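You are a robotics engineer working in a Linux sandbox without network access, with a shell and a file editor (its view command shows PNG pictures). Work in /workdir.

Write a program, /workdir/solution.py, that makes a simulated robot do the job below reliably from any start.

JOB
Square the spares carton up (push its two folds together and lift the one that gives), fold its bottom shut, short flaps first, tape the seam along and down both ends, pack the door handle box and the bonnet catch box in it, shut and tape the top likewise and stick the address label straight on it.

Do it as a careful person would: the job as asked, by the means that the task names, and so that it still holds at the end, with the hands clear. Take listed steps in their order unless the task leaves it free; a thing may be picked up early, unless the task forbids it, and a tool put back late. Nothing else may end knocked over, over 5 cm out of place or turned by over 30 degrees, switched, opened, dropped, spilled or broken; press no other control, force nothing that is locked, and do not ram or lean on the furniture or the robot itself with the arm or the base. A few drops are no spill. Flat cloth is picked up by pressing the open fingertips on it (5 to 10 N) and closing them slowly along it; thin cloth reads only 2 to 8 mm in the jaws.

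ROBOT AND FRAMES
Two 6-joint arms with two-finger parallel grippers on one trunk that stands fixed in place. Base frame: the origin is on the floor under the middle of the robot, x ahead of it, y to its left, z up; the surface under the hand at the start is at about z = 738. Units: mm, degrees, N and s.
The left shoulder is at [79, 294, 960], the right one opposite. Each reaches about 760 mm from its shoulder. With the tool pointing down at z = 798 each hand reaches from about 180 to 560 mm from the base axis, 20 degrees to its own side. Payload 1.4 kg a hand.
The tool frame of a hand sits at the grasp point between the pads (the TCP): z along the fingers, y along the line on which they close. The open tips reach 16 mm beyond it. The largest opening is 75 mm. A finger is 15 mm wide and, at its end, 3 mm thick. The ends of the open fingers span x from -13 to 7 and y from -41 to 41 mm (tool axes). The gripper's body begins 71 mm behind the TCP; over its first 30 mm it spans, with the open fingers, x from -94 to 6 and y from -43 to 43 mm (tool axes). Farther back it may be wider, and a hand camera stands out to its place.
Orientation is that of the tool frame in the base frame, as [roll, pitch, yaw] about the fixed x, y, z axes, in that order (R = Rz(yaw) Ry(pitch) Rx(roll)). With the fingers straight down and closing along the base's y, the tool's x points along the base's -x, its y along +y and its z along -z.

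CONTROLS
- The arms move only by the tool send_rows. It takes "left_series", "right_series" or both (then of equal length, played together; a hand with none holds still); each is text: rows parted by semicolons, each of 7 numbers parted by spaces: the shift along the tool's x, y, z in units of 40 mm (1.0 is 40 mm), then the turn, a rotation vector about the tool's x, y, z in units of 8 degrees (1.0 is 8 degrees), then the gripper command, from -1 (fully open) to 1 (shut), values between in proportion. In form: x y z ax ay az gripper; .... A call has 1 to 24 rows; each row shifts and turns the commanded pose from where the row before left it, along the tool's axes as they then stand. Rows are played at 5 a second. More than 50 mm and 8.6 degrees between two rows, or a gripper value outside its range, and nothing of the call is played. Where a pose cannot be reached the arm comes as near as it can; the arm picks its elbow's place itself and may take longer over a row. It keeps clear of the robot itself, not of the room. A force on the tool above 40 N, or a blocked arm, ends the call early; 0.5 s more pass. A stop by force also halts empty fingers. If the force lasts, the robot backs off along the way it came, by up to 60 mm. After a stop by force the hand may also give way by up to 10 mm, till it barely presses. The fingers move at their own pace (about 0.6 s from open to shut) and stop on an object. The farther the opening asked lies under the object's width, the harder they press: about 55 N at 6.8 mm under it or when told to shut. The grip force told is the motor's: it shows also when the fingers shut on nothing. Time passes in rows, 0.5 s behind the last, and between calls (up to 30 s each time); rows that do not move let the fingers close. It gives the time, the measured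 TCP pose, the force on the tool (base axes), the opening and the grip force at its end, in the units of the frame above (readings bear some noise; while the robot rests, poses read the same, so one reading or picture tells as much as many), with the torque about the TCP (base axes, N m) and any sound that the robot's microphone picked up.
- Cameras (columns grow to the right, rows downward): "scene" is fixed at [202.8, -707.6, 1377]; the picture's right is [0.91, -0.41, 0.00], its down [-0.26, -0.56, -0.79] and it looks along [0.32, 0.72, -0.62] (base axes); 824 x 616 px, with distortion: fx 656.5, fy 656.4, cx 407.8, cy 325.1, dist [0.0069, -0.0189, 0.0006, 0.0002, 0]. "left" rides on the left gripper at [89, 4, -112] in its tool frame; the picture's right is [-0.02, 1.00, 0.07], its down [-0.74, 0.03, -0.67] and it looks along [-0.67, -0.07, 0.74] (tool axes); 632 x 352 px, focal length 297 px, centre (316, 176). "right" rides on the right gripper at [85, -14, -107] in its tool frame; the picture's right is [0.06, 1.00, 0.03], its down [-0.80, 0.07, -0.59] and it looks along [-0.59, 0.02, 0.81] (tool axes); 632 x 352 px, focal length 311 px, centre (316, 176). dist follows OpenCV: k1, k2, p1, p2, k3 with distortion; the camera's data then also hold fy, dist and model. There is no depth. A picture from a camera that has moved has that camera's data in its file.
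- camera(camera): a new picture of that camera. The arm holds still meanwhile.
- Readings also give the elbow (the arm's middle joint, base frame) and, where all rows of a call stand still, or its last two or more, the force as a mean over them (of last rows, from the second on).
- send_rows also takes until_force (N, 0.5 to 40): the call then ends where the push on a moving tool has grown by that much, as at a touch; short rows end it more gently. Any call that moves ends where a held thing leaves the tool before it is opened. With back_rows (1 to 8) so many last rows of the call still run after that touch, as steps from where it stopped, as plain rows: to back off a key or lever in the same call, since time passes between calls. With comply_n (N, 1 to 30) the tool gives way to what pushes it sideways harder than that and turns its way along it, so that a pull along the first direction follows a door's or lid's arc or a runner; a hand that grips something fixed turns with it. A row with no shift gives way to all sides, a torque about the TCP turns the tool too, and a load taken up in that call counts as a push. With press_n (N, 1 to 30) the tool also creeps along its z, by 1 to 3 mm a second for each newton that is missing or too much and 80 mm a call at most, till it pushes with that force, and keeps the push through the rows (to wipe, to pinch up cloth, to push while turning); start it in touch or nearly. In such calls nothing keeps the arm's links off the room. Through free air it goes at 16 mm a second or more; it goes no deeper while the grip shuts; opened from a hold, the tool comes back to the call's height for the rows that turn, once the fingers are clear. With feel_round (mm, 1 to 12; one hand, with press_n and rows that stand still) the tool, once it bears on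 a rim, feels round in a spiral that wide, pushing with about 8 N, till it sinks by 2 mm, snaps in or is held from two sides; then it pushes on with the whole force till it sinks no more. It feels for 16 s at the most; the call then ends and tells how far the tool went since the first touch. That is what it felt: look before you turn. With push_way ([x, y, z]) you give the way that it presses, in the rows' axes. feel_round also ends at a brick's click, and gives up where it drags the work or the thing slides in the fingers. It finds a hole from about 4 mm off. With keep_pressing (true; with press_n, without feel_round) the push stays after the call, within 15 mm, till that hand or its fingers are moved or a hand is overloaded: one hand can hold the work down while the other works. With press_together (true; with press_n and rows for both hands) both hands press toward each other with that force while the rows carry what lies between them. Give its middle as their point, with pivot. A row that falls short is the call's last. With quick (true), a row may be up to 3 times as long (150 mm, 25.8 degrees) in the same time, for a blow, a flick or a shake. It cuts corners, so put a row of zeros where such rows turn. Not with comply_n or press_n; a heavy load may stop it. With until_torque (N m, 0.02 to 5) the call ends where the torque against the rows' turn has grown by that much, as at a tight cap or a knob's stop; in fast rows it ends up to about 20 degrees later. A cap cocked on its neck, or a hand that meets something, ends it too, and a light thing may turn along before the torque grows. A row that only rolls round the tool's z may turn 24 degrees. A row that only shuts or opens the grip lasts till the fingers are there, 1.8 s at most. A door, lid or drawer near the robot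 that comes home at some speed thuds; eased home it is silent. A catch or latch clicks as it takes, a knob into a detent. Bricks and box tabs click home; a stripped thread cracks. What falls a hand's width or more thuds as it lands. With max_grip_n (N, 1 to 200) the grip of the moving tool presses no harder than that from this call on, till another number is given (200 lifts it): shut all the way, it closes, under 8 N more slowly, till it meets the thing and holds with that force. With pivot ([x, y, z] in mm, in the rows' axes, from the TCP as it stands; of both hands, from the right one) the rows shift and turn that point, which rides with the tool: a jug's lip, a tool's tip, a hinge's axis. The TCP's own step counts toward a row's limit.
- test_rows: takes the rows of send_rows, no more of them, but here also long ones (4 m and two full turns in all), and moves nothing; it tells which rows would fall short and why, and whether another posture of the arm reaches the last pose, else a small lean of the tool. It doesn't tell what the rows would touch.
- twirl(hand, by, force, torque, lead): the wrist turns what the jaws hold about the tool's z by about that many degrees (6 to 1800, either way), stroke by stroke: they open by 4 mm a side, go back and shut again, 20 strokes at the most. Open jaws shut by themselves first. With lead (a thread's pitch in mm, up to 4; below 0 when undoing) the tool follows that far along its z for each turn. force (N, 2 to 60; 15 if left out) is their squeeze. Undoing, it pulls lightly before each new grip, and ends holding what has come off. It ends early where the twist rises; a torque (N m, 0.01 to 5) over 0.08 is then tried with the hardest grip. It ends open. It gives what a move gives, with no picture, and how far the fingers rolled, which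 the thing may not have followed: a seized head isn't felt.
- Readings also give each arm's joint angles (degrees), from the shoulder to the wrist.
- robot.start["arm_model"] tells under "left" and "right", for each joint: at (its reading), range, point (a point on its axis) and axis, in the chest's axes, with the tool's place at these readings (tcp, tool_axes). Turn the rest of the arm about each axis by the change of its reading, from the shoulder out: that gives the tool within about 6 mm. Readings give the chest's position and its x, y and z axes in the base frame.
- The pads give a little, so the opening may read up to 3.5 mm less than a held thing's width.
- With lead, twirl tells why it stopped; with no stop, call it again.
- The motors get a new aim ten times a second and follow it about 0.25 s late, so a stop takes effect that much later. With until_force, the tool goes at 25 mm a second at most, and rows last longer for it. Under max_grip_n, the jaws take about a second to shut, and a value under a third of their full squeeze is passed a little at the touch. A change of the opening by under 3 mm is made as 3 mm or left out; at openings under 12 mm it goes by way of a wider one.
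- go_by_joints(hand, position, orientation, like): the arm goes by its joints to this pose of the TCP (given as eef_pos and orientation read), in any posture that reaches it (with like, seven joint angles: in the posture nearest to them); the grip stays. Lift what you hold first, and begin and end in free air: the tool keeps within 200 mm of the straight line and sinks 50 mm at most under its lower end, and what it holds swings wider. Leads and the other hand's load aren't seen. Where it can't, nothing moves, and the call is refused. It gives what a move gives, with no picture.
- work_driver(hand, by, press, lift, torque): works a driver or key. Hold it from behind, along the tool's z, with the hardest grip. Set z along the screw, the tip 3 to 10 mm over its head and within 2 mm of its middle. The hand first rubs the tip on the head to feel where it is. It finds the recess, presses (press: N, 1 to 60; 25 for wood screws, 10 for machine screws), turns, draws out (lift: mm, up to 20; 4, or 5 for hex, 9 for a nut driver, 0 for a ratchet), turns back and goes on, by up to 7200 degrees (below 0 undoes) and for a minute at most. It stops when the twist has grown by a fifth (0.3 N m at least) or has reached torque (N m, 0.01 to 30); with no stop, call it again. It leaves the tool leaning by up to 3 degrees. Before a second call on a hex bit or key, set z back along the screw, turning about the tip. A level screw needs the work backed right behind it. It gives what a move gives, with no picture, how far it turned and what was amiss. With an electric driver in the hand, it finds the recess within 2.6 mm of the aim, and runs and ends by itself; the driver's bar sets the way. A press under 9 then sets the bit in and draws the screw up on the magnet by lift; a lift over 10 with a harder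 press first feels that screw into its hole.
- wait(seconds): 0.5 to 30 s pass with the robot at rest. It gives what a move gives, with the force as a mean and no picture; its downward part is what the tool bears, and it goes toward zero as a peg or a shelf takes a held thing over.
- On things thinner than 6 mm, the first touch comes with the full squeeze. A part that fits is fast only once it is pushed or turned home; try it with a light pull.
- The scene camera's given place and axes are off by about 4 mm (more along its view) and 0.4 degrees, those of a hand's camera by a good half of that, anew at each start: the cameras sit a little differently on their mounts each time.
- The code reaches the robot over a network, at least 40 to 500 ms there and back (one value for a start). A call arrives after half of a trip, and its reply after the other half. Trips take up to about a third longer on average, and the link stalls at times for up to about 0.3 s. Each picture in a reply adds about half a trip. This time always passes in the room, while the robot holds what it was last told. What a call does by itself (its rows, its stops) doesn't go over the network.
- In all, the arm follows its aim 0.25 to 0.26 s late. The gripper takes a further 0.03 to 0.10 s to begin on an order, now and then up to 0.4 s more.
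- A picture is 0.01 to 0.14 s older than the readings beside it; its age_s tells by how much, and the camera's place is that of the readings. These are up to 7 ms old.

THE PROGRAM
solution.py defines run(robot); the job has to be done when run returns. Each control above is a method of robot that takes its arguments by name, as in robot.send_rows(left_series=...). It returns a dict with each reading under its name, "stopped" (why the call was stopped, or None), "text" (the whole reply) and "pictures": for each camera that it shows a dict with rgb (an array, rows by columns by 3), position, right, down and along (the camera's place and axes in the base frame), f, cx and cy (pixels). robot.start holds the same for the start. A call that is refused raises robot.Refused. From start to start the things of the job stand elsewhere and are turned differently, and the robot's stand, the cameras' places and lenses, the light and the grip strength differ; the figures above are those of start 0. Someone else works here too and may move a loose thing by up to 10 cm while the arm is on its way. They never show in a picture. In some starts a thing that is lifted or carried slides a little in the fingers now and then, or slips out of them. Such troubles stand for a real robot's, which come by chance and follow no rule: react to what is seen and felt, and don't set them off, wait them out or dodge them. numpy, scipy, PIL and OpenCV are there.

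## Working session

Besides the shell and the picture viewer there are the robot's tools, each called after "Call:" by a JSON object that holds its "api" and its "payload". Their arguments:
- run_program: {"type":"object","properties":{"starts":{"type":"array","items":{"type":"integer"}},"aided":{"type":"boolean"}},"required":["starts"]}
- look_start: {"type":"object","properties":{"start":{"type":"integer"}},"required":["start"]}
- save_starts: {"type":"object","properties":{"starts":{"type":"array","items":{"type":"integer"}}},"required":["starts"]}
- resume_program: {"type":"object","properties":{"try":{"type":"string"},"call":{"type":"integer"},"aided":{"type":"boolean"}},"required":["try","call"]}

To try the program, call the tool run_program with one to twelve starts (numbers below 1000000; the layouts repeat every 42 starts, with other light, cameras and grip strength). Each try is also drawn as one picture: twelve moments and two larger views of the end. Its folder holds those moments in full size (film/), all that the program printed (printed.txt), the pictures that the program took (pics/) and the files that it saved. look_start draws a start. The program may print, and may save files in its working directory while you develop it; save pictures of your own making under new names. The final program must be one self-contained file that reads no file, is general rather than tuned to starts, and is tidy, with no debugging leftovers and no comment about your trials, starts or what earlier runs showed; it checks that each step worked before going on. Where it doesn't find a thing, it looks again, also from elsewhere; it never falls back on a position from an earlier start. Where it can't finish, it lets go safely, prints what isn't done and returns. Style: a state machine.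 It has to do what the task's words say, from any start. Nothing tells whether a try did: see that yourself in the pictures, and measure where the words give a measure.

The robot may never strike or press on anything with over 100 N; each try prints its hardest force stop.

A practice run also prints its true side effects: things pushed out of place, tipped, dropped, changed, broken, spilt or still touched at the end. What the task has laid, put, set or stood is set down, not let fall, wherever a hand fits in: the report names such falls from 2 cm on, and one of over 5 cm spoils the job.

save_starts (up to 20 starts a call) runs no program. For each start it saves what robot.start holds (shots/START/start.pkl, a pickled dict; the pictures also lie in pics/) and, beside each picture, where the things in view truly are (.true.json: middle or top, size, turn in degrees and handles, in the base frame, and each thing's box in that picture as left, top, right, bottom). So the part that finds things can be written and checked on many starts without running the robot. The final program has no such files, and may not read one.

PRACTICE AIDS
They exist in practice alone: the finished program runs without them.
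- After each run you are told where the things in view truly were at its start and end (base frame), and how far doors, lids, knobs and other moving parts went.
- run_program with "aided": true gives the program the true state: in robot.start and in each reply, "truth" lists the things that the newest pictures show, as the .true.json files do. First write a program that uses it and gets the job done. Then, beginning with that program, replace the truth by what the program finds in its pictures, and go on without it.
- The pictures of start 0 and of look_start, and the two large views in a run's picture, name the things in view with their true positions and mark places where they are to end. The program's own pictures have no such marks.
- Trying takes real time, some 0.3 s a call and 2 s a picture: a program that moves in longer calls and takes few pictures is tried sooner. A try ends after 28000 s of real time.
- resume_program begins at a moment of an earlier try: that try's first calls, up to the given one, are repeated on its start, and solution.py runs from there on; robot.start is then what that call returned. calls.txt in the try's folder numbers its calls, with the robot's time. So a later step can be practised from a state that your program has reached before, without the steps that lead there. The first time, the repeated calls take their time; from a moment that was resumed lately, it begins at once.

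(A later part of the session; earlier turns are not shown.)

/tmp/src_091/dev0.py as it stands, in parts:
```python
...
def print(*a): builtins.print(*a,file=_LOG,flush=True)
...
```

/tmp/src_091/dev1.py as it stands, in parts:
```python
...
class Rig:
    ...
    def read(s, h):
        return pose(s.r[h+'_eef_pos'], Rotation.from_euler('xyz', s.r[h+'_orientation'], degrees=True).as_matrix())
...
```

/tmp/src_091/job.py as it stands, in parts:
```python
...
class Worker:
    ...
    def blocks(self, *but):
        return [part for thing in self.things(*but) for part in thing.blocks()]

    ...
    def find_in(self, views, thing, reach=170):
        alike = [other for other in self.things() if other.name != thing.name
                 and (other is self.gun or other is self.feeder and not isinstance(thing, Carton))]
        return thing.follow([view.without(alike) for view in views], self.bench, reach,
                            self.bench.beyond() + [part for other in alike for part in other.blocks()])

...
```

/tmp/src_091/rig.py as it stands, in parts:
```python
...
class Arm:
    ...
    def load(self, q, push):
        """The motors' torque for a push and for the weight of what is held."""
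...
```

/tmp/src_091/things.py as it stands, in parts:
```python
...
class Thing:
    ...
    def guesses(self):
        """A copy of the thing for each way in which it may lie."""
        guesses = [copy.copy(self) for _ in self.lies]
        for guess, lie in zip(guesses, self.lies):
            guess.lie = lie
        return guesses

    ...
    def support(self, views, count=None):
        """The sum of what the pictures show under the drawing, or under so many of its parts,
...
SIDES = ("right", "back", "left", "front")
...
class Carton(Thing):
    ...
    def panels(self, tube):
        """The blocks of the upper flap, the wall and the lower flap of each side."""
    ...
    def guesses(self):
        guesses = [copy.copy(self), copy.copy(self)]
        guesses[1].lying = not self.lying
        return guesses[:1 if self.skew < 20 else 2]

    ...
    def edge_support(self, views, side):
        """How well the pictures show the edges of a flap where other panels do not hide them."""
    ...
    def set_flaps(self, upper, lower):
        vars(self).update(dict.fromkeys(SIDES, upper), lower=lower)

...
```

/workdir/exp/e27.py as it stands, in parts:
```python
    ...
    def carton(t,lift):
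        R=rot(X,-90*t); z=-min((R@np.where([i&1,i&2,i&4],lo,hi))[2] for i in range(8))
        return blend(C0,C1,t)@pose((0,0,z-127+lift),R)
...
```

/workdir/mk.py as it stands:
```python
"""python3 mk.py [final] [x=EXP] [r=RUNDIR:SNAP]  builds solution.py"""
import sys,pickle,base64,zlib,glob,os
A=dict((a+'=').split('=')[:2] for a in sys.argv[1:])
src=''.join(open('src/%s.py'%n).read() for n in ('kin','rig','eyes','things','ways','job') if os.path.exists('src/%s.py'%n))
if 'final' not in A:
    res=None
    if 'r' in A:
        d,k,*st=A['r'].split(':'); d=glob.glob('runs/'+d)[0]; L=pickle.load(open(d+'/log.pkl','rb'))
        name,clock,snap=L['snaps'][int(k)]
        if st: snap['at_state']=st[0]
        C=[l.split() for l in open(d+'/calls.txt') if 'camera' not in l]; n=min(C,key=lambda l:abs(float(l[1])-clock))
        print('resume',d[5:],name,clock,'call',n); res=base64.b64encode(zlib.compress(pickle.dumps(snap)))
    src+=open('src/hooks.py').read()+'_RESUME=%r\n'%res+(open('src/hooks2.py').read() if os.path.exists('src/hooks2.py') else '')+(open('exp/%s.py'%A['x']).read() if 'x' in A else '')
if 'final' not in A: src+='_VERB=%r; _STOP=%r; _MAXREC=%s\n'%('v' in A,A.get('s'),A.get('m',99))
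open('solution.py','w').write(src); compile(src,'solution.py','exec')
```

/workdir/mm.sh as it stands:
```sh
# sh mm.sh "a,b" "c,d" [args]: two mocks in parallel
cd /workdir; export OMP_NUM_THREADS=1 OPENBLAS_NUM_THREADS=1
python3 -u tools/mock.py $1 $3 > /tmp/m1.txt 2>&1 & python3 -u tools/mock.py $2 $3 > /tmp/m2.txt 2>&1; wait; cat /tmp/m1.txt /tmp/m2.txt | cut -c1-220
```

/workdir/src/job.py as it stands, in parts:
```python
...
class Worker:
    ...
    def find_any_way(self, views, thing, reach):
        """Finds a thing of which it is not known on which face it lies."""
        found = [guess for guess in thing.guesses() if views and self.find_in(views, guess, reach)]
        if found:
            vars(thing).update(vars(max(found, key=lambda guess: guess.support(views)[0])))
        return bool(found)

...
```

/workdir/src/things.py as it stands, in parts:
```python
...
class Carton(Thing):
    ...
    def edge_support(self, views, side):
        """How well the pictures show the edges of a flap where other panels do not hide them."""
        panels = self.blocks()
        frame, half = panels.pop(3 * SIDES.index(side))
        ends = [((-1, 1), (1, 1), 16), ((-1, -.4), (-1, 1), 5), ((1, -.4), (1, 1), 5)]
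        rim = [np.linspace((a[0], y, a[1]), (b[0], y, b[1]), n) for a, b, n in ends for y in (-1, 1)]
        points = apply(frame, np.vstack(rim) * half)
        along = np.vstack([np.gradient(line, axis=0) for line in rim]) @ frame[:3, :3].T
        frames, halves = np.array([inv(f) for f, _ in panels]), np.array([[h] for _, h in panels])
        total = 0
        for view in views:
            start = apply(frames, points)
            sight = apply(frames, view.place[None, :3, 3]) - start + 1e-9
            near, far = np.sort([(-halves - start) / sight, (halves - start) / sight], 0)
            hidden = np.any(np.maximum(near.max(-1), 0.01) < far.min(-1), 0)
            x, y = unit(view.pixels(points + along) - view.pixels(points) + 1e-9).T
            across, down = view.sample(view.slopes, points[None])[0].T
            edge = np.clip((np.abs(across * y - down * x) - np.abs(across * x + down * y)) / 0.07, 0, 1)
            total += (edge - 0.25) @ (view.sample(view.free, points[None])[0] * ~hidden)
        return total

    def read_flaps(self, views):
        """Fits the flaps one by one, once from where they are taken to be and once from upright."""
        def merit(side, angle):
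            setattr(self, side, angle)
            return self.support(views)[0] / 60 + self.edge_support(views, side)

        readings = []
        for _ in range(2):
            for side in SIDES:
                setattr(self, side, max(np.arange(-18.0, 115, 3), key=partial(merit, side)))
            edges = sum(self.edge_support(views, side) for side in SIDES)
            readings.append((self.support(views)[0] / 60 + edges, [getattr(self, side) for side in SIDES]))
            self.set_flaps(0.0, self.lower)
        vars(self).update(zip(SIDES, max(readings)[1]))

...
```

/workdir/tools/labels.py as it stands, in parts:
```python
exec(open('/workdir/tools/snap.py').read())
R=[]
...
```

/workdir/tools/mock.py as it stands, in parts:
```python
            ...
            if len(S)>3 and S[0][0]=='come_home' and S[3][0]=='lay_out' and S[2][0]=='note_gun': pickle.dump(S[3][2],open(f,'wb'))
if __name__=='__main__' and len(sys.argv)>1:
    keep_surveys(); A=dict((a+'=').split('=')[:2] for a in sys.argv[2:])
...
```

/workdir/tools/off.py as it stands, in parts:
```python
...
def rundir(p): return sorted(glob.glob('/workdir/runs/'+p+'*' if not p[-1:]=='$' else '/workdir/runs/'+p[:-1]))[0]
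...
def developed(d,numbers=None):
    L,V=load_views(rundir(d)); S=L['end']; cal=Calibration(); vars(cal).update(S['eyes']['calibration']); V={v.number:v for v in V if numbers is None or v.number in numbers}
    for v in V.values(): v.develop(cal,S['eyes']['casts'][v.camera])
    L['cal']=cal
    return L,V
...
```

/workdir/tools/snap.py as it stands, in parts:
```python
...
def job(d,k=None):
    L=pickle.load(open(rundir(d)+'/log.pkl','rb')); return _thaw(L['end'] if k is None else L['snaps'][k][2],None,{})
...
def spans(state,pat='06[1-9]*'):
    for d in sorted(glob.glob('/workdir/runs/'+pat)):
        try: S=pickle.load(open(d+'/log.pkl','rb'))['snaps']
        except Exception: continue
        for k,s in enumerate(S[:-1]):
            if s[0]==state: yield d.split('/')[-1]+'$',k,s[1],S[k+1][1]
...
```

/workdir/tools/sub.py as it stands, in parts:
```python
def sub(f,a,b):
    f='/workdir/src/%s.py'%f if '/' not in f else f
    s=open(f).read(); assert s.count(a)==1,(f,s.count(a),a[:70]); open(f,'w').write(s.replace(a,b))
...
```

View /workdir/v/a.png

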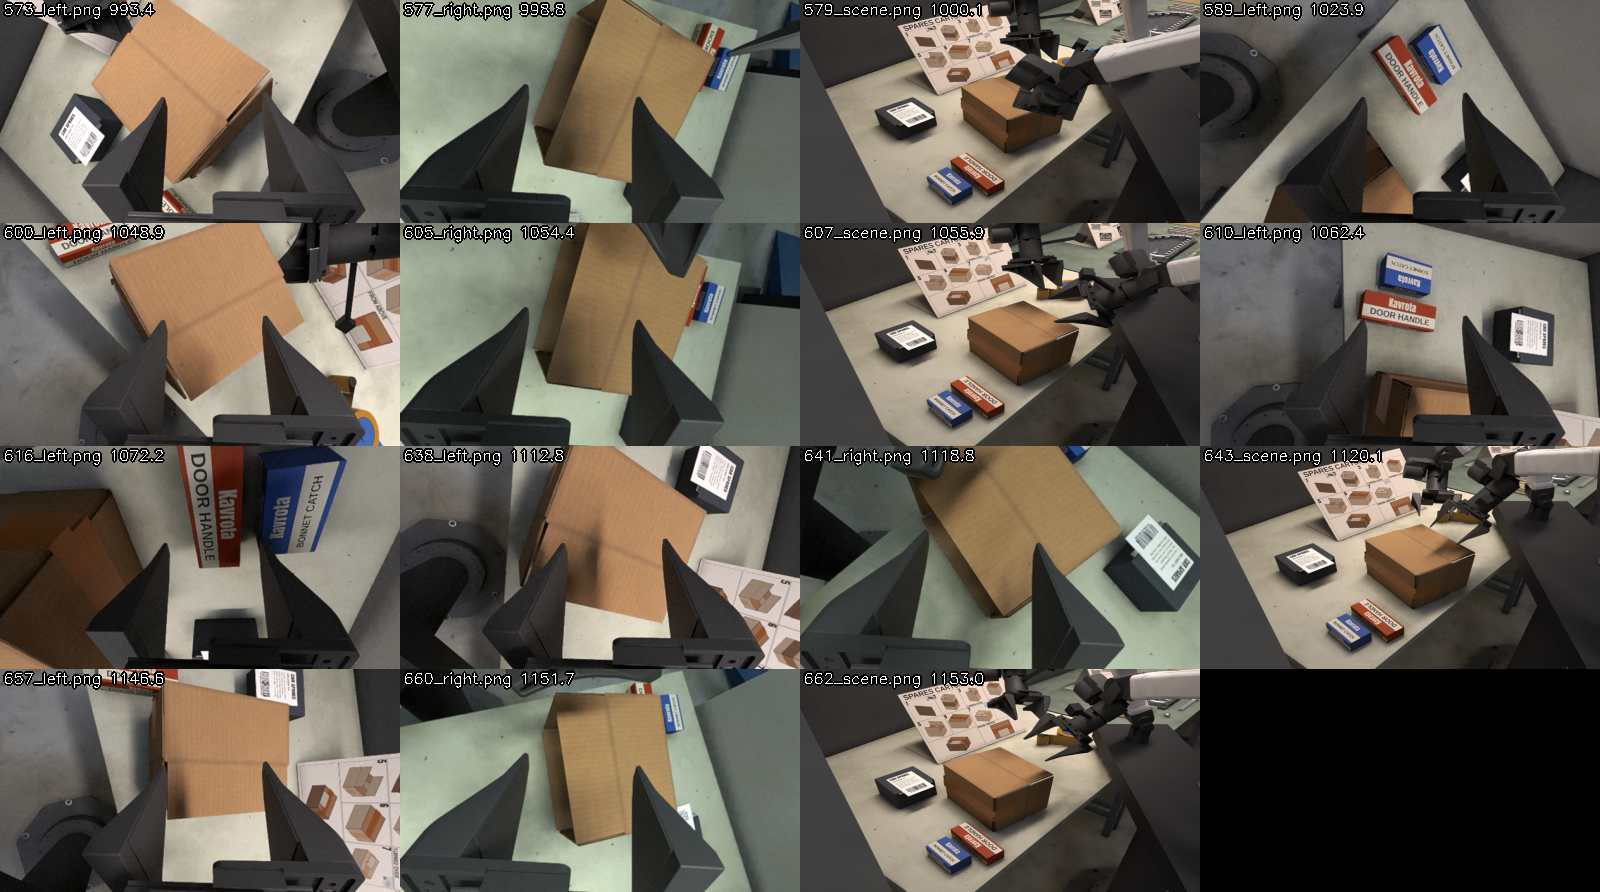

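```bash
cd /workdir && grep -n "def dragging_way" -A22 src/ways.py; grep -n "def turning_way" -A34 src/ways.py; grep -n "def standing_way" -A28 src/ways.py; grep -n "^DRAGGING\|^CLAMPING\|^STANDING" src/ways.py; sed -n 1,18p src/job.py; sed -n 104,138p src/job.py; sed -n 316,362p src/job.py; grep -n "def lag" -B2 -A6 src/rig.py; grep -n "def settle" -A18 src/rig.py; grep -n "def follow" -A42 src/rig.py
```

```text
25:def dragging_way(hand, points, press, pitch, roll):
26-    """Presses the fingertips on the first point, draws them along the others and lifts them."""
27-    def at(point, up=0, push=NO_PUSH):
28-        return tip_at(point + Z * up, reaching(hand, points[0], pitch, roll)), press * push
29-
30-    drawn = [at(b, 0, 0.45 * unit(b - a + 1e-6) - Z) for a, b in itertools.pairwise(points)]
31-    return [at(points[0], 35), at(points[0]), at(points[0], 0, -Z), *drawn, at(points[-1]), at(points[-1], 35)]
32-
33-
34-def dragging_cost(hand, pitch, roll):
35-    """The tips are to bear with their pads, for the fingers' backs are slippery."""
36-    return abs(pitch - 10) / 4 + abs(roll) * (1 / 9 + pitch ** 2 / 4000)
37-
38-
39-DRAGGING = ((-10, 0, 10, 20, 30, 40, 45, 50, 55, 60, 68), (0, 22, -22, 45, -45))
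40-
41-
42-def squaring_way(carton, hand, side, tilt, twist):
43-    """The left fingertips stand on the bench as a stop. The right ones push the carton against
44-    them, and lead its right fold up and over."""
45-    flat, out = carton.skew < 20, OUTWARD[hand] * X
46-    base = carton.frame @ pose(-(75 * cos(carton.skew) + 10) * X)
47-    turn = rot(Z, -90 * OUTWARD[hand]) @ stance(side, tilt, twist=twist)
121:def turning_way(carton, aside, hand, *option):
122-    """Lifted by two points below its middle and aside of it, the carton swings over; it is then
123-    rolled on to its base."""
124-    path = [(0, 91, 25), (0, 91)] + [(across, height, 0, 7) for across, height in (
125-        (0, 91), (10, 105), (10, 118), (0, 128), (-10, 140), (-27, 143), (-27, 128), (-2, 124),
126-        (28, 112), (58, 96), (68, 88))] + [(68, 88), (68, 88, 30)]
127-    return [clamp(hand, carton.frame @ pose(-aside * Y), stance(*option), *station) for station in path]
128-
129-
130-def flap_push(angle, rest, force):
131-    """The push, in the hinge's frame, that bends a flap from its rest to an angle."""
132-    return -force * np.clip((angle - rest + 4) / 24, 0, 1) * rot(X, min(angle, 130)) @ Y
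133-
134-
135-def folding_way(carton, hand, side, tilt, lean):
136-    """The jaws come down over an upright short flap, or else beside its wall. The outer finger
137-    pushes the flap far into the carton; then the hand goes back, and down beside the wall."""
138-    def beside(*places):
139-        return [touch(hinge, stance(side, tilt, lean), (36 * side, *place)) for place in places]
140-
141-    hinge, rest, askew = carton.hinge(hand), getattr(carton, hand), tilt * (hand == "left")
142-    held = hinge @ flap_grip(36 * side, side, lean, -askew, 62)
143-    inward = -0.7 * askew * hinge[:3, 1]
144-    way = [shifted(held, inward + 52 * Z), shifted(held, inward), held]
145-    if rest > UPRIGHT:
146-        way = beside((40, 90), (40, -18), (24, -18))
147-    for a, force in ((-8, 0), (20, 5), (35, 5), (50, 5), (70, 5), (90, 5), (115, 5), (135, 5), (148, 6),
148-                     (120, 3), (90, 0), (50, 0), (10, 0)):
149-        point = rot(X, a) @ (36 * side, 5, 56) - rot(X, -tilt) @ Y * FOLDING_OPENING / 2
150-        way.append(touch(hinge, stance(side, tilt, np.interp(a, (0, 90), (lean, 3 * side))), point,
151-                         flap_push(a, rest, force)))
152-    return way + beside((-5, 88), (40, 80), (40, -18), (24, -18))
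153-
154-
155-FOLDING = (EITHER, (16, 21), (0, 12, -12, 24, -24))
82:def standing_way(carton, goal, side, lean, turn):
83-    """The lying tube is taken by its upper bottom flap and stood on its top flaps."""
84-    hinge, upright = carton.walls()["back"][0], goal @ level(0, 0, carton.waist, turn)
85-    enter = carton.hinge("back") @ pose(flap_grip(-15, side, lean, -8)[:3, 3], stance(side, 25, lean))
86-    way = [shifted(blend(carton.tube, upright, t), goal[:3, :3] @ (0, -near, up)) @ hinge
87-           @ flap_grip(-15, side, lean, -bend)
88-           for t, near, up, bend in ((0, 0, 0, 25), (.15, 0, 25, 25), (.3, 0, 42, 25), (.5, 8, 52, 15),
89-                                     (.75, 16, 50, 11), (1, 24, 34, 7), (1, 16, 12, 4), (1, 0, 0, 0))]
90-    out = way[-1] @ pose(-55 * Z)
91-    return [enter @ pose(-60 * Z), enter, *way, out, shifted(out @ pose(-30 * Z), 12 * Z)]
92-
93-
94-STANDING = (EITHER, (-50, -42, -35, -27, -20), (0, 12))
95-
96-
97-def clamp(hand, frame, turn, across, height, gap=0, squeeze=0):
98-    """The station of a hand's tips on its end wall of a carton that stands in the frame."""
99-    end = OUTWARD[hand]
100-    return touch(frame, rot(Z, -90 * end) @ turn, (end * (111 + gap), across, height),
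101-                 (-end * squeeze, 0, 0.04 * squeeze))
102-
103-
104-def clamping_cost(hand, side, tilt, lean):
105-    """The tips are to touch by one corner only, and the hand's flank is to stay off the wall."""
106-    return abs(abs(lean) - 28) + tilt / 10 + 2 * max(22 - tilt - side * lean, 0)
107-
108-
109-CLAMPING = (EITHER, (35, 45, 55), (-35, -25, -15, 15, 25, 35))
110-
39:DRAGGING = ((-10, 0, 10, 20, 30, 40, 45, 50, 55, 60, 68), (0, 22, -22, 45, -45))
94:STANDING = (EITHER, (-50, -42, -35, -27, -20), (0, 12))
109:CLAMPING = (EITHER, (35, 45, 55), (-35, -25, -15, 15, 25, 35))


# ---------------------------------------------------------------- looking and handling

HOME = {"left": vec(-50, -5, 95, 80, 0, 0), "right": vec(36, -18, 108, 80, 0, 0)}
REST = {"left": vec(-35, -38, 108, 80, 0, 0), "right": vec(-5, -38, 108, 80, 0, 0)}
FOLDED = vec(0, -55, 112, 82, 0, 0)
UNSEEN_ROOM = [block(np.eye(4), (0, -1500, 0), (1500, 1500, 855)),
               block(level(158, 321, 0, -38), (0, 0, 0), (1500, 900, 2500)),
               block(np.eye(4), (520, -1500, 0), (1500, 1500, 1040)),
               block(np.eye(4), (290, -1500, 0), (1500, -400, 1040))]
SURVEY = {"left": [(330, 170), (560, 100), (420, -130)],
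          "right": [(300, 250), (560, 100), (420, -130), (450, -560), (190, -520)]}
# Where the carton best stands (x, y, yaws) for each piece of work, and the ground that it then takes.
STANDS = {"short": (378, -70, (-83, -77, -89)), "long": (385, -70, (-41, -48, -34)),
          "tape": (412, -100, (-43,)), "turn": (400, -85, (-55, -63, -47))}
GROUND = dict.fromkeys(STANDS, ((-122, -92, 0), (122, 92, 100))) | {"turn": ((-118, -170, 0), (118, 135, 100))}

                    self.rest(mover)
        return self.rig.travel(hand, goal, self.room())

    def plan(self, hand, make, options, but=(), **demands):
        """The best of a hand's ways; the things named in but may be touched."""
        return make(*self.rig.choose(hand, make, options, self.room(*but), **demands))

    def best_room(self, hand, make, options, blocks, opening=0, other=None):
        """The most room that any of a hand's ways has."""
        ways = np.array([poses_of(make(*option)) for option in itertools.product(*options)])
        return self.rig.rate(hand, ways, blocks, opening, other=other).max()

    def plan_both(self, make, options, cost, thing=None, hands=HANDS):
        """The best ways of the hands at the carton or another thing."""
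        ways, other = {}, None
        for hand in hands:
            ways[hand] = self.plan(hand, partial(make, hand), options, [thing or self.carton],
                                   cost=partial(cost, hand), other=other)
            other = shunned(arm_balls(hand, joints_for(hand, poses_of(ways[hand]))[0], 0))
        return ways

    def begin(self, ways, **openings):
        self.rig.jaws(**dict.fromkeys(ways, 0) | openings)
        for hand in set(HANDS) - set(ways):
            if not self.arms[hand].busy:
                self.rest(hand)
        for hand, way in ways.items():
            self.travel(hand, way[0])
        for hand, way in ways.items():
            if apart(self.arms[hand].aim, poses_of(way)[0])[0] > 1:
                self.rig.travel(hand, way[0], self.room())

    def along(self, ways, first, last, step=8):
        self.rig.follow(step, 5, **{hand: way[first:last] for hand, way in ways.items()})

        arm.take(self.gun, grip)
        return arm.sweeps(taping_way(top, grip, TAPE_DOWN[::4] + TAPE_CUT + TAPE_LEAVE))

    def stand_for(self, work, movable=()):
        """Where the carton is to stand for some work; it keeps to the right of things yet to be moved."""
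        def room(frame):
            blocks = self.room(self.carton, *movable)
            inside = apply(inv(self.bench.frame), frame[:3, 3])[0] - 88
            least = 9 + min(inside, room_for(patch(*GROUND[work]), frame, self.blocks(self.carton, *movable)))
            for carton in (Carton.standing(frame, 0), Carton.standing(frame, 90)):
                if least > -5:
                    least = min(least, *[self.best_room(*move, blocks) for move in moves_of(work, carton)])
                if least > -5 and work == "tape":
                    least = min(least, self.best_room("left", partial(steadying_way, carton.top), PRESSING,
                                                      blocks, 0, self.gun_sweep(carton.top, TAPING_GRIP)))
            return least

        x, y, yaws = STANDS[work]
        liked = self.bench.at(x, y - 60 * bool(movable), yaws[0])
        frames = sorted(self.bench.places(range(x - 15, x + 61, 15), range(y - 120, y + 21, 20), yaws),
                        key=partial(effort, liked))
        if apart(liked, self.carton.frame)[0] < 45 and min(yaws) - 3 < self.carton.yaw < max(yaws) + 3:
            frames.insert(0, self.carton.frame)
        return first_good(frames, room, 9)

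    def room_to_slide(self, goal):
        return min(self.best_room(hand, partial(sliding_way, self.carton, goal, hand), SLIDING,
                                  self.room(self.carton)) for hand in HANDS)

    def slide(self, goal):
        """Slides the standing carton between the fingertips, and looks where it has got to."""
        carton = self.carton
        for _ in range(4):
            if effort(carton.frame, goal) < 20:
                return
            stop = first_good([blend(carton.frame, goal, part) for part in (1, .5, .3)], self.room_to_slide, 5)
            ways = self.plan_both(partial(sliding_way, carton, stop), SLIDING,
                                  lambda hand, side, tilt, lean: abs(abs(lean) - 25) / 3 + 9 * (tilt < 30))
            self.begin(ways)
            self.along(ways, 1, 4)
            self.rig.steer({hand: way[3] for hand, way in ways.items()}, stop[:3, 0])
            carton.put(stop)
            self.along(ways, 4, None)
            self.locate(carton)
        if effort(carton.frame, goal) > 35:
            raise Trouble("the carton does not slide where it should")

80-
81-    @property
82:    def lag(self):
83-        """From where the point that pushes is, to where it should be."""
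84-        return apply(self.aim, self.point) - apply(self.place, self.point)
85-
86-    def balls(self):
87-        return shunned(arm_balls(self.hand, self.joints, self.width, self.held))
88-
224:    def settle(self, hand):
225-        """Takes out, in free air, what friction leaves between aim and place."""
226-        arm = self.arms[hand]
227-        arm.trim = arm.trim + np.clip(arm.joints - arm.read_joints - arm.offsets, -2, 2)
228-        self.go(**{hand: arm.aim})
229-
230-    def track(self, hand, way):
231-        """Rolls along a surface, and takes out at each station how far the hand has strayed."""
232-        arm = self.arms[hand]
233-        for T, push in way:
234-            self.go(8, 4, **{hand: (T, push)})
235-            normal = push / max(np.linalg.norm(push), 0.5)
236-            given = normal * (arm.lag @ normal)
237-            if np.linalg.norm(arm.lag - given) > 45:
238-                raise Trouble(f"the {hand} hand has strayed from its way")
239-            strayed = arm.solve(shifted(T, -given))[0] - arm.read_joints - arm.offsets
240-            arm.trim = arm.trim + 0.7 * np.clip(strayed, -2.5, 2.5)
241-
242-    def realign(self, hand):
193:    def follow(self, step=20, turn=6, **ways):
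194-        """Takes the hands straight from station to station, in step with each other."""
195-        def line(arm, a, b):
196-            point = pose(arm.point)
197-
198-            def at(t):
199-                q, margin = arm.solve(blend(a[0] @ point, b[0] @ point, t) @ inv(point))
200-                if margin < -4:
201-                    raise NoRoom(f"the {arm.hand} hand cannot reach that pose")
202-                return q, a[1] + t * (b[1] - a[1])
203-            return at
204-
205-        legs = [{} for _ in range(max(map(len, ways.values())))]
206-        for hand, way in ways.items():
207-            arm = self.arms[hand]
208-            way = [(arm.aim, arm.push)] + [with_push(s) for s in way + way[-1:] * len(legs)]
209-            for leg, (a, b) in zip(legs, itertools.pairwise(way)):
210-                leg[hand] = line(arm, a, b)
211-        self.play(self.rows_along(legs, step, turn))
212-
213-    def go(self, step=20, turn=6, **stations):
214-        self.follow(step, turn, **{hand: [station] for hand, station in stations.items()})
215-
216-    def jaws(self, squeeze=200, **openings):
217-        rows = {}
218-        for hand, opening in openings.items():
219-            arm = self.arms[hand]
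220-            arm.opening = opening
221-            rows[hand] = [(arm.joints, arm.push, arm.command)]
222-        self.play(rows, max_grip_n=squeeze)
223-
224-    def settle(self, hand):
225-        """Takes out, in free air, what friction leaves between aim and place."""
226-        arm = self.arms[hand]
227-        arm.trim = arm.trim + np.clip(arm.joints - arm.read_joints - arm.offsets, -2, 2)
228-        self.go(**{hand: arm.aim})
229-
230-    def track(self, hand, way):
231-        """Rolls along a surface, and takes out at each station how far the hand has strayed."""
232-        arm = self.arms[hand]
233-        for T, push in way:
234-            self.go(8, 4, **{hand: (T, push)})
235-            normal = push / max(np.linalg.norm(push), 0.5)
```

```bash
cd /workdir && python3 - <<'EOF'
import glob,pickle
n=0
for d in sorted(glob.glob('/workdir/runs/0[6-9]*')):
    try: L=pickle.load(open(d+'/log.pkl','rb'))
    except Exception: continue
    S=L['snaps']
    for k,s in enumerate(S[:-1]):
        if s[0]=='check_turn':
            n+=1
            c=S[k+1][2].get('carton') or {}
            if S[k+1][0]!='pack' or max(abs(c.get(x,0)) for x in ('right','left','back','front'))>16:
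                print(d[-14:],k,S[k-1][0],'->',[x[0] for x in S[k+1:k+4]],[round(c.get(x,0)) for x in ('right','back','left','front','skew')])
print(n)
EOF
```

```text
ns/073_start36 14 turn -> ['stand_up', 'pack', 'check_pack'] [-6, 0, 3, 75, 93]
ns/075_start18 13 turn -> ['stand_up', 'pack', 'arrange'] [0, 0, 0, 0, 92]
ns/075_start20 12 turn -> ['stand_up', 'pack', 'check_pack'] [0, 0, 0, 0, 91]
uns/075_start8 16 turn -> ['stand_up', 'pack', 'check_pack'] [0, 0, 0, 0, 93]
ns/076_start25 22 turn -> ['stand_up', 'pack', 'arrange'] [0, 0, 0, 0, 93]
uns/077_start2 13 turn -> ['stand_up', 'pack', 'arrange'] [0, 0, 0, 0, 93]
ns/077_start35 18 turn -> ['stand_up', 'pack', 'arrange'] [0, 0, 0, 0, 92]
ns/077_start39 14 turn -> ['stand_up', 'pack', 'check_pack'] [0, 0, 0, 0, 93]
ns/077_start41 16 turn -> ['stand_up', 'pack', 'check_pack'] [0, 0, 0, 0, 91]
uns/078_start4 14 turn -> ['stand_up', 'pack', 'arrange'] [0, 0, 0, 0, 92]
s/080_start127 14 turn -> ['stand_up', 'pack', 'check_pack'] [0, 0, 0, 0, 92]
s/080_start137 13 turn -> ['stand_up', 'pack', 'arrange'] [0, 0, 0, 0, 92]
s/080_start139 13 turn -> ['stand_up', 'pack', 'arrange'] [0, 0, 0, 0, 91]
s/080_start142 18 turn -> ['stand_up', 'pack', 'check_pack'] [0, 0, 0, 0, 92]
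s/080_start152 13 turn -> ['turn', 'check_turn', 'turn'] [102, 105, 114, 105, 88]
s/080_start152 15 turn -> ['turn', 'check_turn', 'turn'] [102, 105, 114, 105, 87]
s/080_start152 17 turn -> ['turn', 'check_turn', 'turn'] [102, 108, 114, 105, 87]
s/080_start152 19 turn -> ['turn', 'check_turn', 'turn'] [102, 108, 114, 105, 87]
s/080_start152 21 turn -> ['turn', 'check_turn', 'turn'] [102, 108, 114, 105, 87]
s/080_start152 23 turn -> ['turn', 'check_turn', 'give_up'] [102, 105, -6, 105, 88]
s/080_start152 25 turn -> ['give_up'] [105, 108, 114, 105, 87]
s/080_start160 14 turn -> ['stand_up', 'pack', 'check_pack'] [0, 0, 0, 0, 92]
s/080_start166 14 turn -> ['stand_up', 'pack', 'arrange'] [0, 0, 0, 0, 93]
s/081_start152 1 turn -> ['x'] [99, 105, 114, 105, 87]
s/082_start152 1 turn -> ['x', 'recover'] [0, 0, 0, 0, 92]
s/085_start183 14 turn -> ['stand_up', 'pack', 'check_pack'] [0, 0, 0, 0, 92]
s/085_start189 16 turn -> ['stand_up', 'pack', 'arrange'] [0, 0, 0, 0, 92]
s/085_start190 13 turn -> ['stand_up', 'pack', 'check_pack'] [0, 0, 0, 0, 93]
s/085_start194 13 turn -> ['stand_up', 'pack', 'arrange'] [0, 0, 0, 0, 92]
s/087_start224 14 turn -> ['stand_up', 'pack', 'check_pack'] [0, 0, 0, 0, 92]
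s/087_start231 14 turn -> ['stand_up', 'pack', 'arrange'] [0, 0, 0, 0, 96]
s/087_start233 14 turn -> ['stand_up', 'pack', 'arrange'] [0, 0, 0, 0, 92]
s/087_start239 16 turn -> ['stand_up', 'pack', 'arrange'] [0, 0, 0, 0, 92]
s/087_start243 15 turn -> ['stand_up', 'pack', 'arrange'] [0, 0, 0, 0, 93]
s/087_start246 17 turn -> ['stand_up', 'pack', 'check_pack'] [0, 0, 0, 0, 93]
s/090_start254 14 turn -> ['stand_up', 'pack', 'arrange'] [0, 0, 0, 0, 92]
s/090_start256 14 turn -> ['stand_up', 'pack', 'check_pack'] [0, 0, 0, 0, 92]
s/090_start260 12 turn -> ['stand_up', 'pack', 'check_pack'] [0, 0, 0, 0, 92]
s/090_start261 13 turn -> ['stand_up', 'pack', 'check_pack'] [0, 0, 0, 0, 92]
s/090_start265 13 turn -> ['stand_up', 'pack', 'arrange'] [0, 0, 0, 0, 92]
s/090_start267 14 turn -> ['stand_up', 'pack', 'arrange'] [0, 0, 0, 0, 92]
s/090_start268 13 turn -> ['stand_up', 'pack', 'check_pack'] [0, 0, 0, 0, 92]
s/090_start269 13 turn -> ['stand_up', 'pack', 'check_pack'] [0, 0, 0, 0, 92]
s/090_start270 14 turn -> ['stand_up', 'pack', 'arrange'] [0, 0, 0, 0, 92]
92
```

```bash
cd /workdir && grep -n "class Thing" -A112 src/things.py | sed -n 40,115p; nproc; cat > tools/turnchk.py <<'EOF'
import os
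os.environ['OMP_NUM_THREADS']='1'; os.environ['OPENBLAS_NUM_THREADS']='1'
exec(open('/workdir/tools/snap.py').read())
from multiprocessing import Pool
def numbers(L,t0,t1):
    n=0;t=0;out=[]
    for c in L['calls']:
        t=c[2].get('clock',t)
        if c[0]=='camera':
            n+=1
            if t0<t<=t1: out.append(n)
    return out
def one(a):
    d,k,t0,t1=a
    try:
        L=pickle.load(open(rundir(d)+'/log.pkl','rb')); nos=numbers(L,t0,t1)[:3]
        J=job(d,k); V=list(developed(d[:-1]+'$',nos)[1].values()); J.carton.set_flaps(0.0,90)
        out=[]
        for g in J.carton.guesses():
            ok=J.find_in(V,g,250); s=g.support(V)[0]; fl=[round(getattr(g,x)) for x in SIDES]
            e=sum(g.edge_support(V,x) for x in SIDES)
            out.append((g.lying,ok,s,e,fl))
        out.sort(); S,Y_=out
        return '%s %-8s stand %d %5.0f e%4.0f %s | lie %d %5.0f e%4.0f | margin %5.0f'%(d,L['snaps'][k+1][0],S[1],S[2],S[3],S[4],Y_[1],Y_[2],Y_[3],Y_[2]-S[2])
    except Exception as e: return '%s %r'%(d,e)
if __name__=='__main__':
    A=list(spans('check_turn','08[57]*'))+list(spans('check_turn','090*'))
    with Pool(4) as p:
        for r in p.imap(one,A): print(r,flush=True)
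EOF
timeout 560 python3 tools/turnchk.py
```

```text
63-        return np.array([(a, 0, z / 2, 0.55 * y) for a in np.linspace(0.4 * y - x / 2, x / 2 - 0.4 * y, 4)])
64-
65-    def parts(self):
66-        raise NotImplementedError
67-
68-    def guesses(self):
69-        """A copy of the thing for each way in which it may lie."""
70-        guesses = [copy.copy(self) for _ in self.lies]
71-        for guess, lie in zip(guesses, self.lies):
72-            guess.lie = lie
73-        return guesses
74-
75-    def sketch(self):
76-        """The parts by which it is told from above."""
77-        return self.parts()
78-
79-    def support(self, views, count=None):
80-        """The sum of what the pictures show under the drawing, or under so many of its parts,
81-        and the area of it in view."""
82-        frame = self.frame
83-        parts = [(apply(frame, corners), colour) for corners, colour in self.parts()[:count]]
84-        colours = sorted({colour for _, colour in parts})
85-        total = area = 0
86-        for view in views:
87-            pixels = [view.pixels(corners) for corners, _ in parts]
88-            low, high = [np.clip(end, 0, view.free.shape[::-1]).astype(int)
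89-                         for end in (np.vstack(pixels).min(0), np.vstack(pixels).max(0) + 2)]
90-            if np.any(high <= low) or min(view.depths(c).min() for c, _ in parts) < 10:
91-                continue
92-            window = np.s_[low[1]:high[1], low[0]:high[0]]
93-            drawing = np.zeros((high - low)[::-1], np.uint8)
94-            for corners, (_, colour) in zip(pixels, parts):
95-                paint(drawing, corners - low, colours.index(colour) + 1)
96-            for number, colour in enumerate(colours, 1):
97-                total += view.shows(colour, window)[drawing == number].sum() / 100
98-            area += np.count_nonzero(drawing * view.free[window])
99-        return total, area
100-
101-    def likeness(self, views):
102-        total, area = self.support(views)
103-        return total / (area + 100)
104-
105-    def clearest(self, views, count=10):
106-        return sorted(views, key=lambda view: -self.support([view])[0])[:count]
107-
108-    def is_in(self, views):
109-        return self.likeness(self.clearest(views, 2)) > self.sure
110-
111-    def refine(self, views, **steps):
112-        """Fits the named values, beginning with steps of the given sizes."""
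113-        def misfit(values):
114-            vars(self).update(zip(steps, values * sizes))
115-            return -self.support(views)[0]
116-
117-        sizes = vec(*steps.values())
118-        values = np.array([getattr(self, name) for name in steps]) / sizes
119-        for scale in (1, -0.6, 0.3):
120-            simplex = values + scale * np.eye(len(steps) + 1)[:, 1:]
121-            values = minimize(misfit, values, method="Nelder-Mead", options={
122-                "initial_simplex": simplex, "xatol": 0.03, "fatol": np.inf}).x
123-        misfit(values)
124-
125-    def fit(self, views):
126-        self.refine(views, x=6, y=6, yaw=4)
127-
128-    def follow(self, views, bench, reach, others):
129-        """Finds the thing at or within reach of its last place, and tells whether it is sure."""
130-        here, elsewhere = copy.copy(self), copy.copy(self)
131-        here.fit(views)
132-        if here.likeness(views) < 0.85:
133-            elsewhere.search(views, reach, others)
134-            elsewhere.put(bench.at(elsewhere.x, elsewhere.y, elsewhere.yaw))
135-            elsewhere.fit(views)
136-            if elsewhere.support(views)[0] > 1.05 * max(here.support(views)[0], 0):
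2
085_start168$ pack     stand 1 92147 e  86 [-3, 3, 3, 0] | lie 1 86332 e  37 | margin -5815
085_start174$ pack     stand 1 115564 e 144 [0, 3, 0, 3] | lie 1 107364 e  52 | margin -8199
085_start183$ stand_up stand 1 91902 e -26 [24, 3, 3, 3] | lie 1 94740 e 119 | margin  2839
085_start189$ stand_up stand 1 76348 e  -2 [21, 9, 3, 0] | lie 1 79449 e  80 | margin  3101
085_start190$ stand_up stand 1 127483 e -45 [24, 3, 0, 0] | lie 1 131857 e  -3 | margin  4374
085_start192$ pack     stand 1 98632 e 117 [3, 3, 0, 0] | lie 1 90107 e  28 | margin -8525
085_start194$ stand_up stand 1 104346 e   4 [12, 0, -3, 0] | lie 1 111712 e  86 | margin  7366
085_start204$ pack     stand 1 87241 e  89 [3, 3, 0, 0] | lie 1 79906 e  27 | margin -7335
085_start206$ pack     stand 1 138393 e 110 [0, 3, 3, 0] | lie 1 128787 e  62 | margin -9606
087_start211$ pack     stand 1 132618 e  74 [0, 3, 3, 3] | lie 1 126106 e   3 | margin -6512
087_start213$ pack     stand 1 104227 e  83 [3, 3, 6, 0] | lie 1 101757 e  18 | margin -2471
087_start215$ pack     stand 1 110615 e 101 [0, 3, 0, 0] | lie 1 102550 e  41 | margin -8065
087_start217$ pack     stand 1 84077 e 138 [0, 6, 3, 0] | lie 1 77169 e  77 | margin -6908
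087_start222$ pack     stand 1 110257 e 144 [0, 3, 3, 0] | lie 1 103803 e  72 | margin -6454
087_start224$ stand_up stand 1 94566 e -35 [21, 3, 6, 0] | lie 1 97309 e 162 | margin  2743
087_start231$ stand_up stand 1 72493 e -17 [21, 0, 0, 0] | lie 1 75576 e  32 | margin  3083
087_start233$ stand_up stand 1 90650 e -15 [15, 3, 3, 0] | lie 1 94155 e 144 | margin  3505
087_start239$ stand_up stand 1 93934 e -30 [21, 9, 6, 0] | lie 1 96075 e 162 | margin  2141
087_start243$ stand_up stand 1 94242 e -10 [15, -6, -3, 0] | lie 1 99156 e   6 | margin  4914
087_start246$ stand_up stand 1 114029 e -31 [12, 0, 3, 0] | lie 1 117543 e  99 | margin  3515
090_start252$ pack     stand 1 97025 e  22 [3, 3, 0, 0] | lie 1 91873 e  -5 | margin -5152
090_start254$ stand_up stand 1 75070 e -17 [21, 6, 3, 0] | lie 1 76937 e 115 | margin  1867
090_start256$ stand_up stand 1 86670 e -33 [21, 6, 3, 0] | lie 1 88541 e  89 | margin  1871
090_start258$ pack     stand 1 99878 e 123 [0, 3, 0, 0] | lie 1 92522 e  36 | margin -7356
090_start260$ stand_up stand 1 81231 e -34 [24, 6, 3, 0] | lie 1 83929 e 113 | margin  2697
090_start261$ stand_up stand 1 87358 e -27 [18, 3, 6, 0] | lie 1 91798 e 153 | margin  4440
090_start263$ pack     stand 1 114702 e 112 [0, 3, 3, 0] | lie 1 107613 e   1 | margin -7090
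090_start265$ stand_up stand 1 92070 e -14 [21, 6, 3, 0] | lie 1 93806 e  57 | margin  1736
090_start267$ stand_up stand 1 73108 e -20 [24, 3, 0, 0] | lie 1 76196 e 140 | margin  3088
090_start268$ stand_up stand 1 98013 e -37 [21, 6, 6, 0] | lie 1 101104 e  63 | margin  3090
090_start269$ stand_up stand 1 112732 e -36 [12, 6, 6, 0] | lie 1 116542 e 102 | margin  3810
090_start270$ stand_up stand 1 92526 e -38 [15, 3, 12, 3] | lie 1 97390 e 102 | margin  4864
```

```bash
cd /workdir && python3 - <<'EOF'
exec(open('/workdir/tools/sub.py').read())
sub('things','''    def likeness(self, views):
''','''    def evidence(self, views):
        """The measure by which one guess at how the thing lies is preferred to another."""
        return self.support(views)[0] / 60

    def likeness(self, views):
''')
sub('things','''        panels = self.blocks()
        frame, half = panels.pop''','''        panels = self.panels(self.tube)
        frame, half = panels.pop''')
sub('things','''    def read_flaps(self, views):
''','''    def evidence(self, views, sides=SIDES):
        return super().evidence(views) + sum(self.edge_support(views, side) for side in sides)

    def read_flaps(self, views):
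''')
sub('things','''            return self.support(views)[0] / 60 + self.edge_support(views, side)
''','''            return self.evidence(views, [side])
''')
sub('things','''            edges = sum(self.edge_support(views, side) for side in SIDES)
            readings.append((self.support(views)[0] / 60 + edges, [getattr(self, side) for side in SIDES]))
''','''            readings.append((self.evidence(views), [getattr(self, side) for side in SIDES]))
''')
sub('job','''key=lambda guess: guess.support(views)[0])))''','''key=lambda guess: guess.evidence(views))))''')
EOF
grep -n "def without" -A14 src/eyes.py
cat > tools/waychk.py <<'EOF'
exec(open('/workdir/tools/turnchk.py').read().split('def one')[0])
def one(a):
    d,k,t0,t1=a
    try:
        L=pickle.load(open(rundir(d)+'/log.pkl','rb')); nos=numbers(L,t0,t1); st=L['snaps'][k][0]
        nos=nos[:3] if st=='check_turn' else nos[-3:]
        J=job(d,k+1); was=J.carton.lying
        if J.carton.skew<20: return None
        V=list(developed(d[:-1]+'$',nos)[1].values()); out=[]
        for g in J.carton.guesses():
            ok=J.find_in(V,g,250); out.append((g.lying==was,ok,g.support(V)[0]/60,g.evidence(V)))
        out.sort(); W,R=out
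        return '%s %d %-10s lying %d lower %d wrong-found %d margin old %5.0f new %5.0f'%(d,k,st,was,J.carton.lower,W[1],R[2]-W[2],R[3]-W[3])
    except Exception as e: return '%s %r'%(d,e)
if __name__=='__main__':
    A=list(spans('recover','08[057]*'))+list(spans('recover','090*'))+list(spans('stand_up','090*'))
    with Pool(2) as p:
        for r in p.imap(one,A):
            if r: print(r,flush=True)
EOF
timeout 570 python3 tools/waychk.py > /tmp/way.txt; wc -l /tmp/way.txt; sort -k14 -n /tmp/way.txt | head -22
```

```text
111:    def without(self, things):
112-        """A copy of the picture in which some things are blanked out."""
113-        mask, view = np.zeros(self.free.shape, np.uint8), copy.copy(self)
114-        for thing in things:
115-            for corners, _ in thing.parts():
116-                corners = apply(thing.frame, corners)
117-                if self.depths(corners).min() > 10:
118-                    paint(mask, self.pixels(corners))
119-        view.free = self.free & (cv2.dilate(mask, np.ones((5, 5))) == 0)
120-        return view
121-
122-    def sample(self, image, points):
123-        """The values of an image at a grid of points of the room; zero outside the picture."""
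124-        return cv2.remap(image.astype(np.float32), self.pixels(points).astype(np.float32), None,
125-                         cv2.INTER_LINEAR)
110 /tmp/way.txt
085_start171$ ValueError('operands could not be broadcast together with shapes (100,100) (4,1) (100,100) ')
090_start265$ 14 stand_up   lying 0 lower 90 wrong-found 1 margin old     8 new    37
090_start260$ 13 stand_up   lying 0 lower 90 wrong-found 1 margin old    36 new    46
090_start254$ 15 stand_up   lying 0 lower 90 wrong-found 1 margin old    41 new    67
090_start269$ 14 stand_up   lying 0 lower 90 wrong-found 1 margin old    46 new    80
090_start267$ 15 stand_up   lying 0 lower 90 wrong-found 1 margin old    23 new   102
090_start270$ 15 stand_up   lying 0 lower 90 wrong-found 1 margin old    77 new   107
090_start256$ 15 stand_up   lying 0 lower 90 wrong-found 1 margin old    55 new   108
090_start268$ 14 stand_up   lying 0 lower 90 wrong-found 1 margin old    64 new   111
085_start189$ 21 recover    lying 0 lower 90 wrong-found 1 margin old   106 new   153
090_start261$ 14 stand_up   lying 0 lower 90 wrong-found 1 margin old   117 new   155
087_start217$ 27 recover    lying 0 lower 90 wrong-found 1 margin old    93 new   162
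087_start217$ 33 recover    lying 0 lower 90 wrong-found 1 margin old   100 new   208
087_start217$ 24 recover    lying 0 lower 90 wrong-found 1 margin old   114 new   221
087_start217$ 36 recover    lying 0 lower 90 wrong-found 1 margin old    96 new   221
090_start263$ 21 recover    lying 0 lower 90 wrong-found 1 margin old   119 new   224
087_start217$ 30 recover    lying 0 lower 90 wrong-found 1 margin old   106 new   225
087_start217$ 53 recover    lying 0 lower 90 wrong-found 1 margin old   237 new   247
087_start217$ 18 recover    lying 0 lower 90 wrong-found 1 margin old   118 new   248
087_start217$ 55 recover    lying 0 lower 90 wrong-found 1 margin old   238 new   252
087_start217$ 65 recover    lying 0 lower 90 wrong-found 1 margin old   250 new   254
087_start217$ 42 recover    lying 0 lower 90 wrong-found 1 margin old   154 new   267
```

```bash
cd /workdir && python3 - <<'EOF' 2>&1 | tail -12
exec(open('/workdir/tools/turnchk.py').read().split('def one')[0])
L=pickle.load(open(rundir('085_start171$')+'/log.pkl','rb')); print([s[0] for s in L['snaps']][:12])
import traceback
for d,k,t0,t1 in spans('recover','085_start171'):
    J=job(d,k+1); nos=numbers(L,t0,t1)[-3:]
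    if not nos: print(k,'no views',J.carton.skew)
EOF
python3 mk.py m=20 && python3 tools/lint.py | tail -3
```

```text
['come_home', 'survey', 'note_gun', 'lay_out', 'recover', 'fetch_gun', 'recover', 'lay_out', 'lay_out', 'square', 'stand_up', 'fold_short']
31 no views 88.69683170942783
3017 174 finally: _TC[0] and print('  tape #%d'%_R.pics,(100*_TC[0][0]).round(),'top min %.0f nan %d'%(100*np.nanmin(_TC[0][1]),np.isnan(_TC[0][1]).sum()),(100
3019 155 def _lf(l,r,views): F=inv(_J.carton.top)@l.frame; print('  label #%d at'%_R.pics,F[:2,3].round(),'yaw %.1f like %.2f'%(heading(F[:3,0]),l.likeness(vie
lines>110: 47 prints: ['print(f"{state}: {trouble}")', 'print("Not done: " + "; ".join(undone) if undone else "The carton is packed, taped and labelled.")', 'def print(*a): builtins.print(*a,file=_LOG,flush=True)', "if l and not l.startswith(('left_','right_','chest','clock','left j','right j','stops so','hardest','stopped')): print('  !',r['clock'],l[:170])", "except Exception as e: print('CRASH',repr(e)[:200],' '.join('%s:%d'%(f.name,f.lineno) for f in _tb.extract_tb(e.__traceback__)[3:]))", "finally: print('peak MB',__import__('resource').getrusage(0).ru_maxrss//1024); pickle.dump(dict(calls=_CALLS,views=_VIEWS,snaps=_SNAPS,end=_freeze(_J)),open('log.pkl','wb'))", "print('  see',t.name[:6],'#%d'%_R.pics,'(%.0f %.0f %.0f)'%(t.x,t.y,t.yaw),e,tag,*['lie',t.lie]*bool(t.lie))", "R=Rotation.align_vectors(np.r_[A-A.mean(0),up],np.r_[B-B.mean(0),up])[0].as_matrix(); j.gauge=pose(A.mean(0)-R@B.mean(0),R); print('  gauge',A.mean(0)-B.mean(0),to_rotvec(R),'worst',np.abs(apply(j.gauge,B)-A).max(0))", "print('  bench',j.bench.frame[:3,3],round(heading(j.bench.frame[:3,0])),*['%s (%.0f %.0f %.0f)'%(t.name[:4],t.x,t.y,t.yaw) for t in j.things()])", "except Exception as e: print('  no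 gauge',repr(e))", "C=_J.carton.top if _J.at_state in('tape','label','fold_short','fold_long') else _J.carton.frame; print('    t%.0f'%_R.last['clock'],*[x for h in ways for x in (h[0],apply(inv(C)@rig.arms[h].place,rig.arms[h].point).round().astype(int),'lag',(rig.arms[h].lag@C[:3,:3]).round().astype(int),'w%.0f'%rig.arms[h].width)],' '.join('%s%.0f'%(''.join(w[0] for w in n.split()[2:4]),t['now']) for n,t in sorted(_R.truth.items()) if abs(t.get('now',0))>2 and abs(t['now']-90)>3.5 and t['clock']==_R.last['clock'] and 'k wall' not in n and 'ht wall' not in n and not (_J.carton.lower and 'bottom' in n)))", "_wrap(Rig,'choose',lambda s,r,h,*a,**k:_VERB and print('    choose',h,r if np.ndim(r[0])==0 else ''))", "_SNAPS.append((state,_R.last['clock'],pickle.loads(pickle.dumps(_freeze(self))))); print('%d %s t%.0f cpu%.0f'%(len(_SNAPS)-1,state,_R.last['clock'],_time.process_time()-_T0))", "except Exception as e: print('CRASH',repr(e)[:200],' '.join('%s:%d'%(f.name,f.lineno) for f in _tb.extract_tb(e.__traceback__)[1:])); raise", "_wrap(HeldGun,'sight',lambda h,r,b:print('  sight #%d slid %.0f swung %.1f support %.0f'%(_R.pics,h.slid,h.swung,h.support([b])[0])))", "finally: _TC[0] and print('  tape #%d'%_R.pics,(100*_TC[0][0]).round(),'top min %.0f nan %d'%(100*np.nanmin(_TC[0][1]),np.isnan(_TC[0][1]).sum()),(100*_TC[0][2]).round())", "def _lf(l,r,views): F=inv(_J.carton.top)@l.frame; print('  label #%d at'%_R.pics,F[:2,3].round(),'yaw %.1f like %.2f'%(heading(F[:3,0]),l.likeness(views)))", "if b==3: print('  felt',self.arms['left'].lag.round())"] ['pickle', 'open(', 'truth', 'truth', 'truth', 'pickle', 'pickle', 'open(', 'truth', 'truth', 'truth', 'truth', 'truth', 'truth', 'truth', 'truth', 'truth', 'truth', 'truth', 'pickle', 'pickle']
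```

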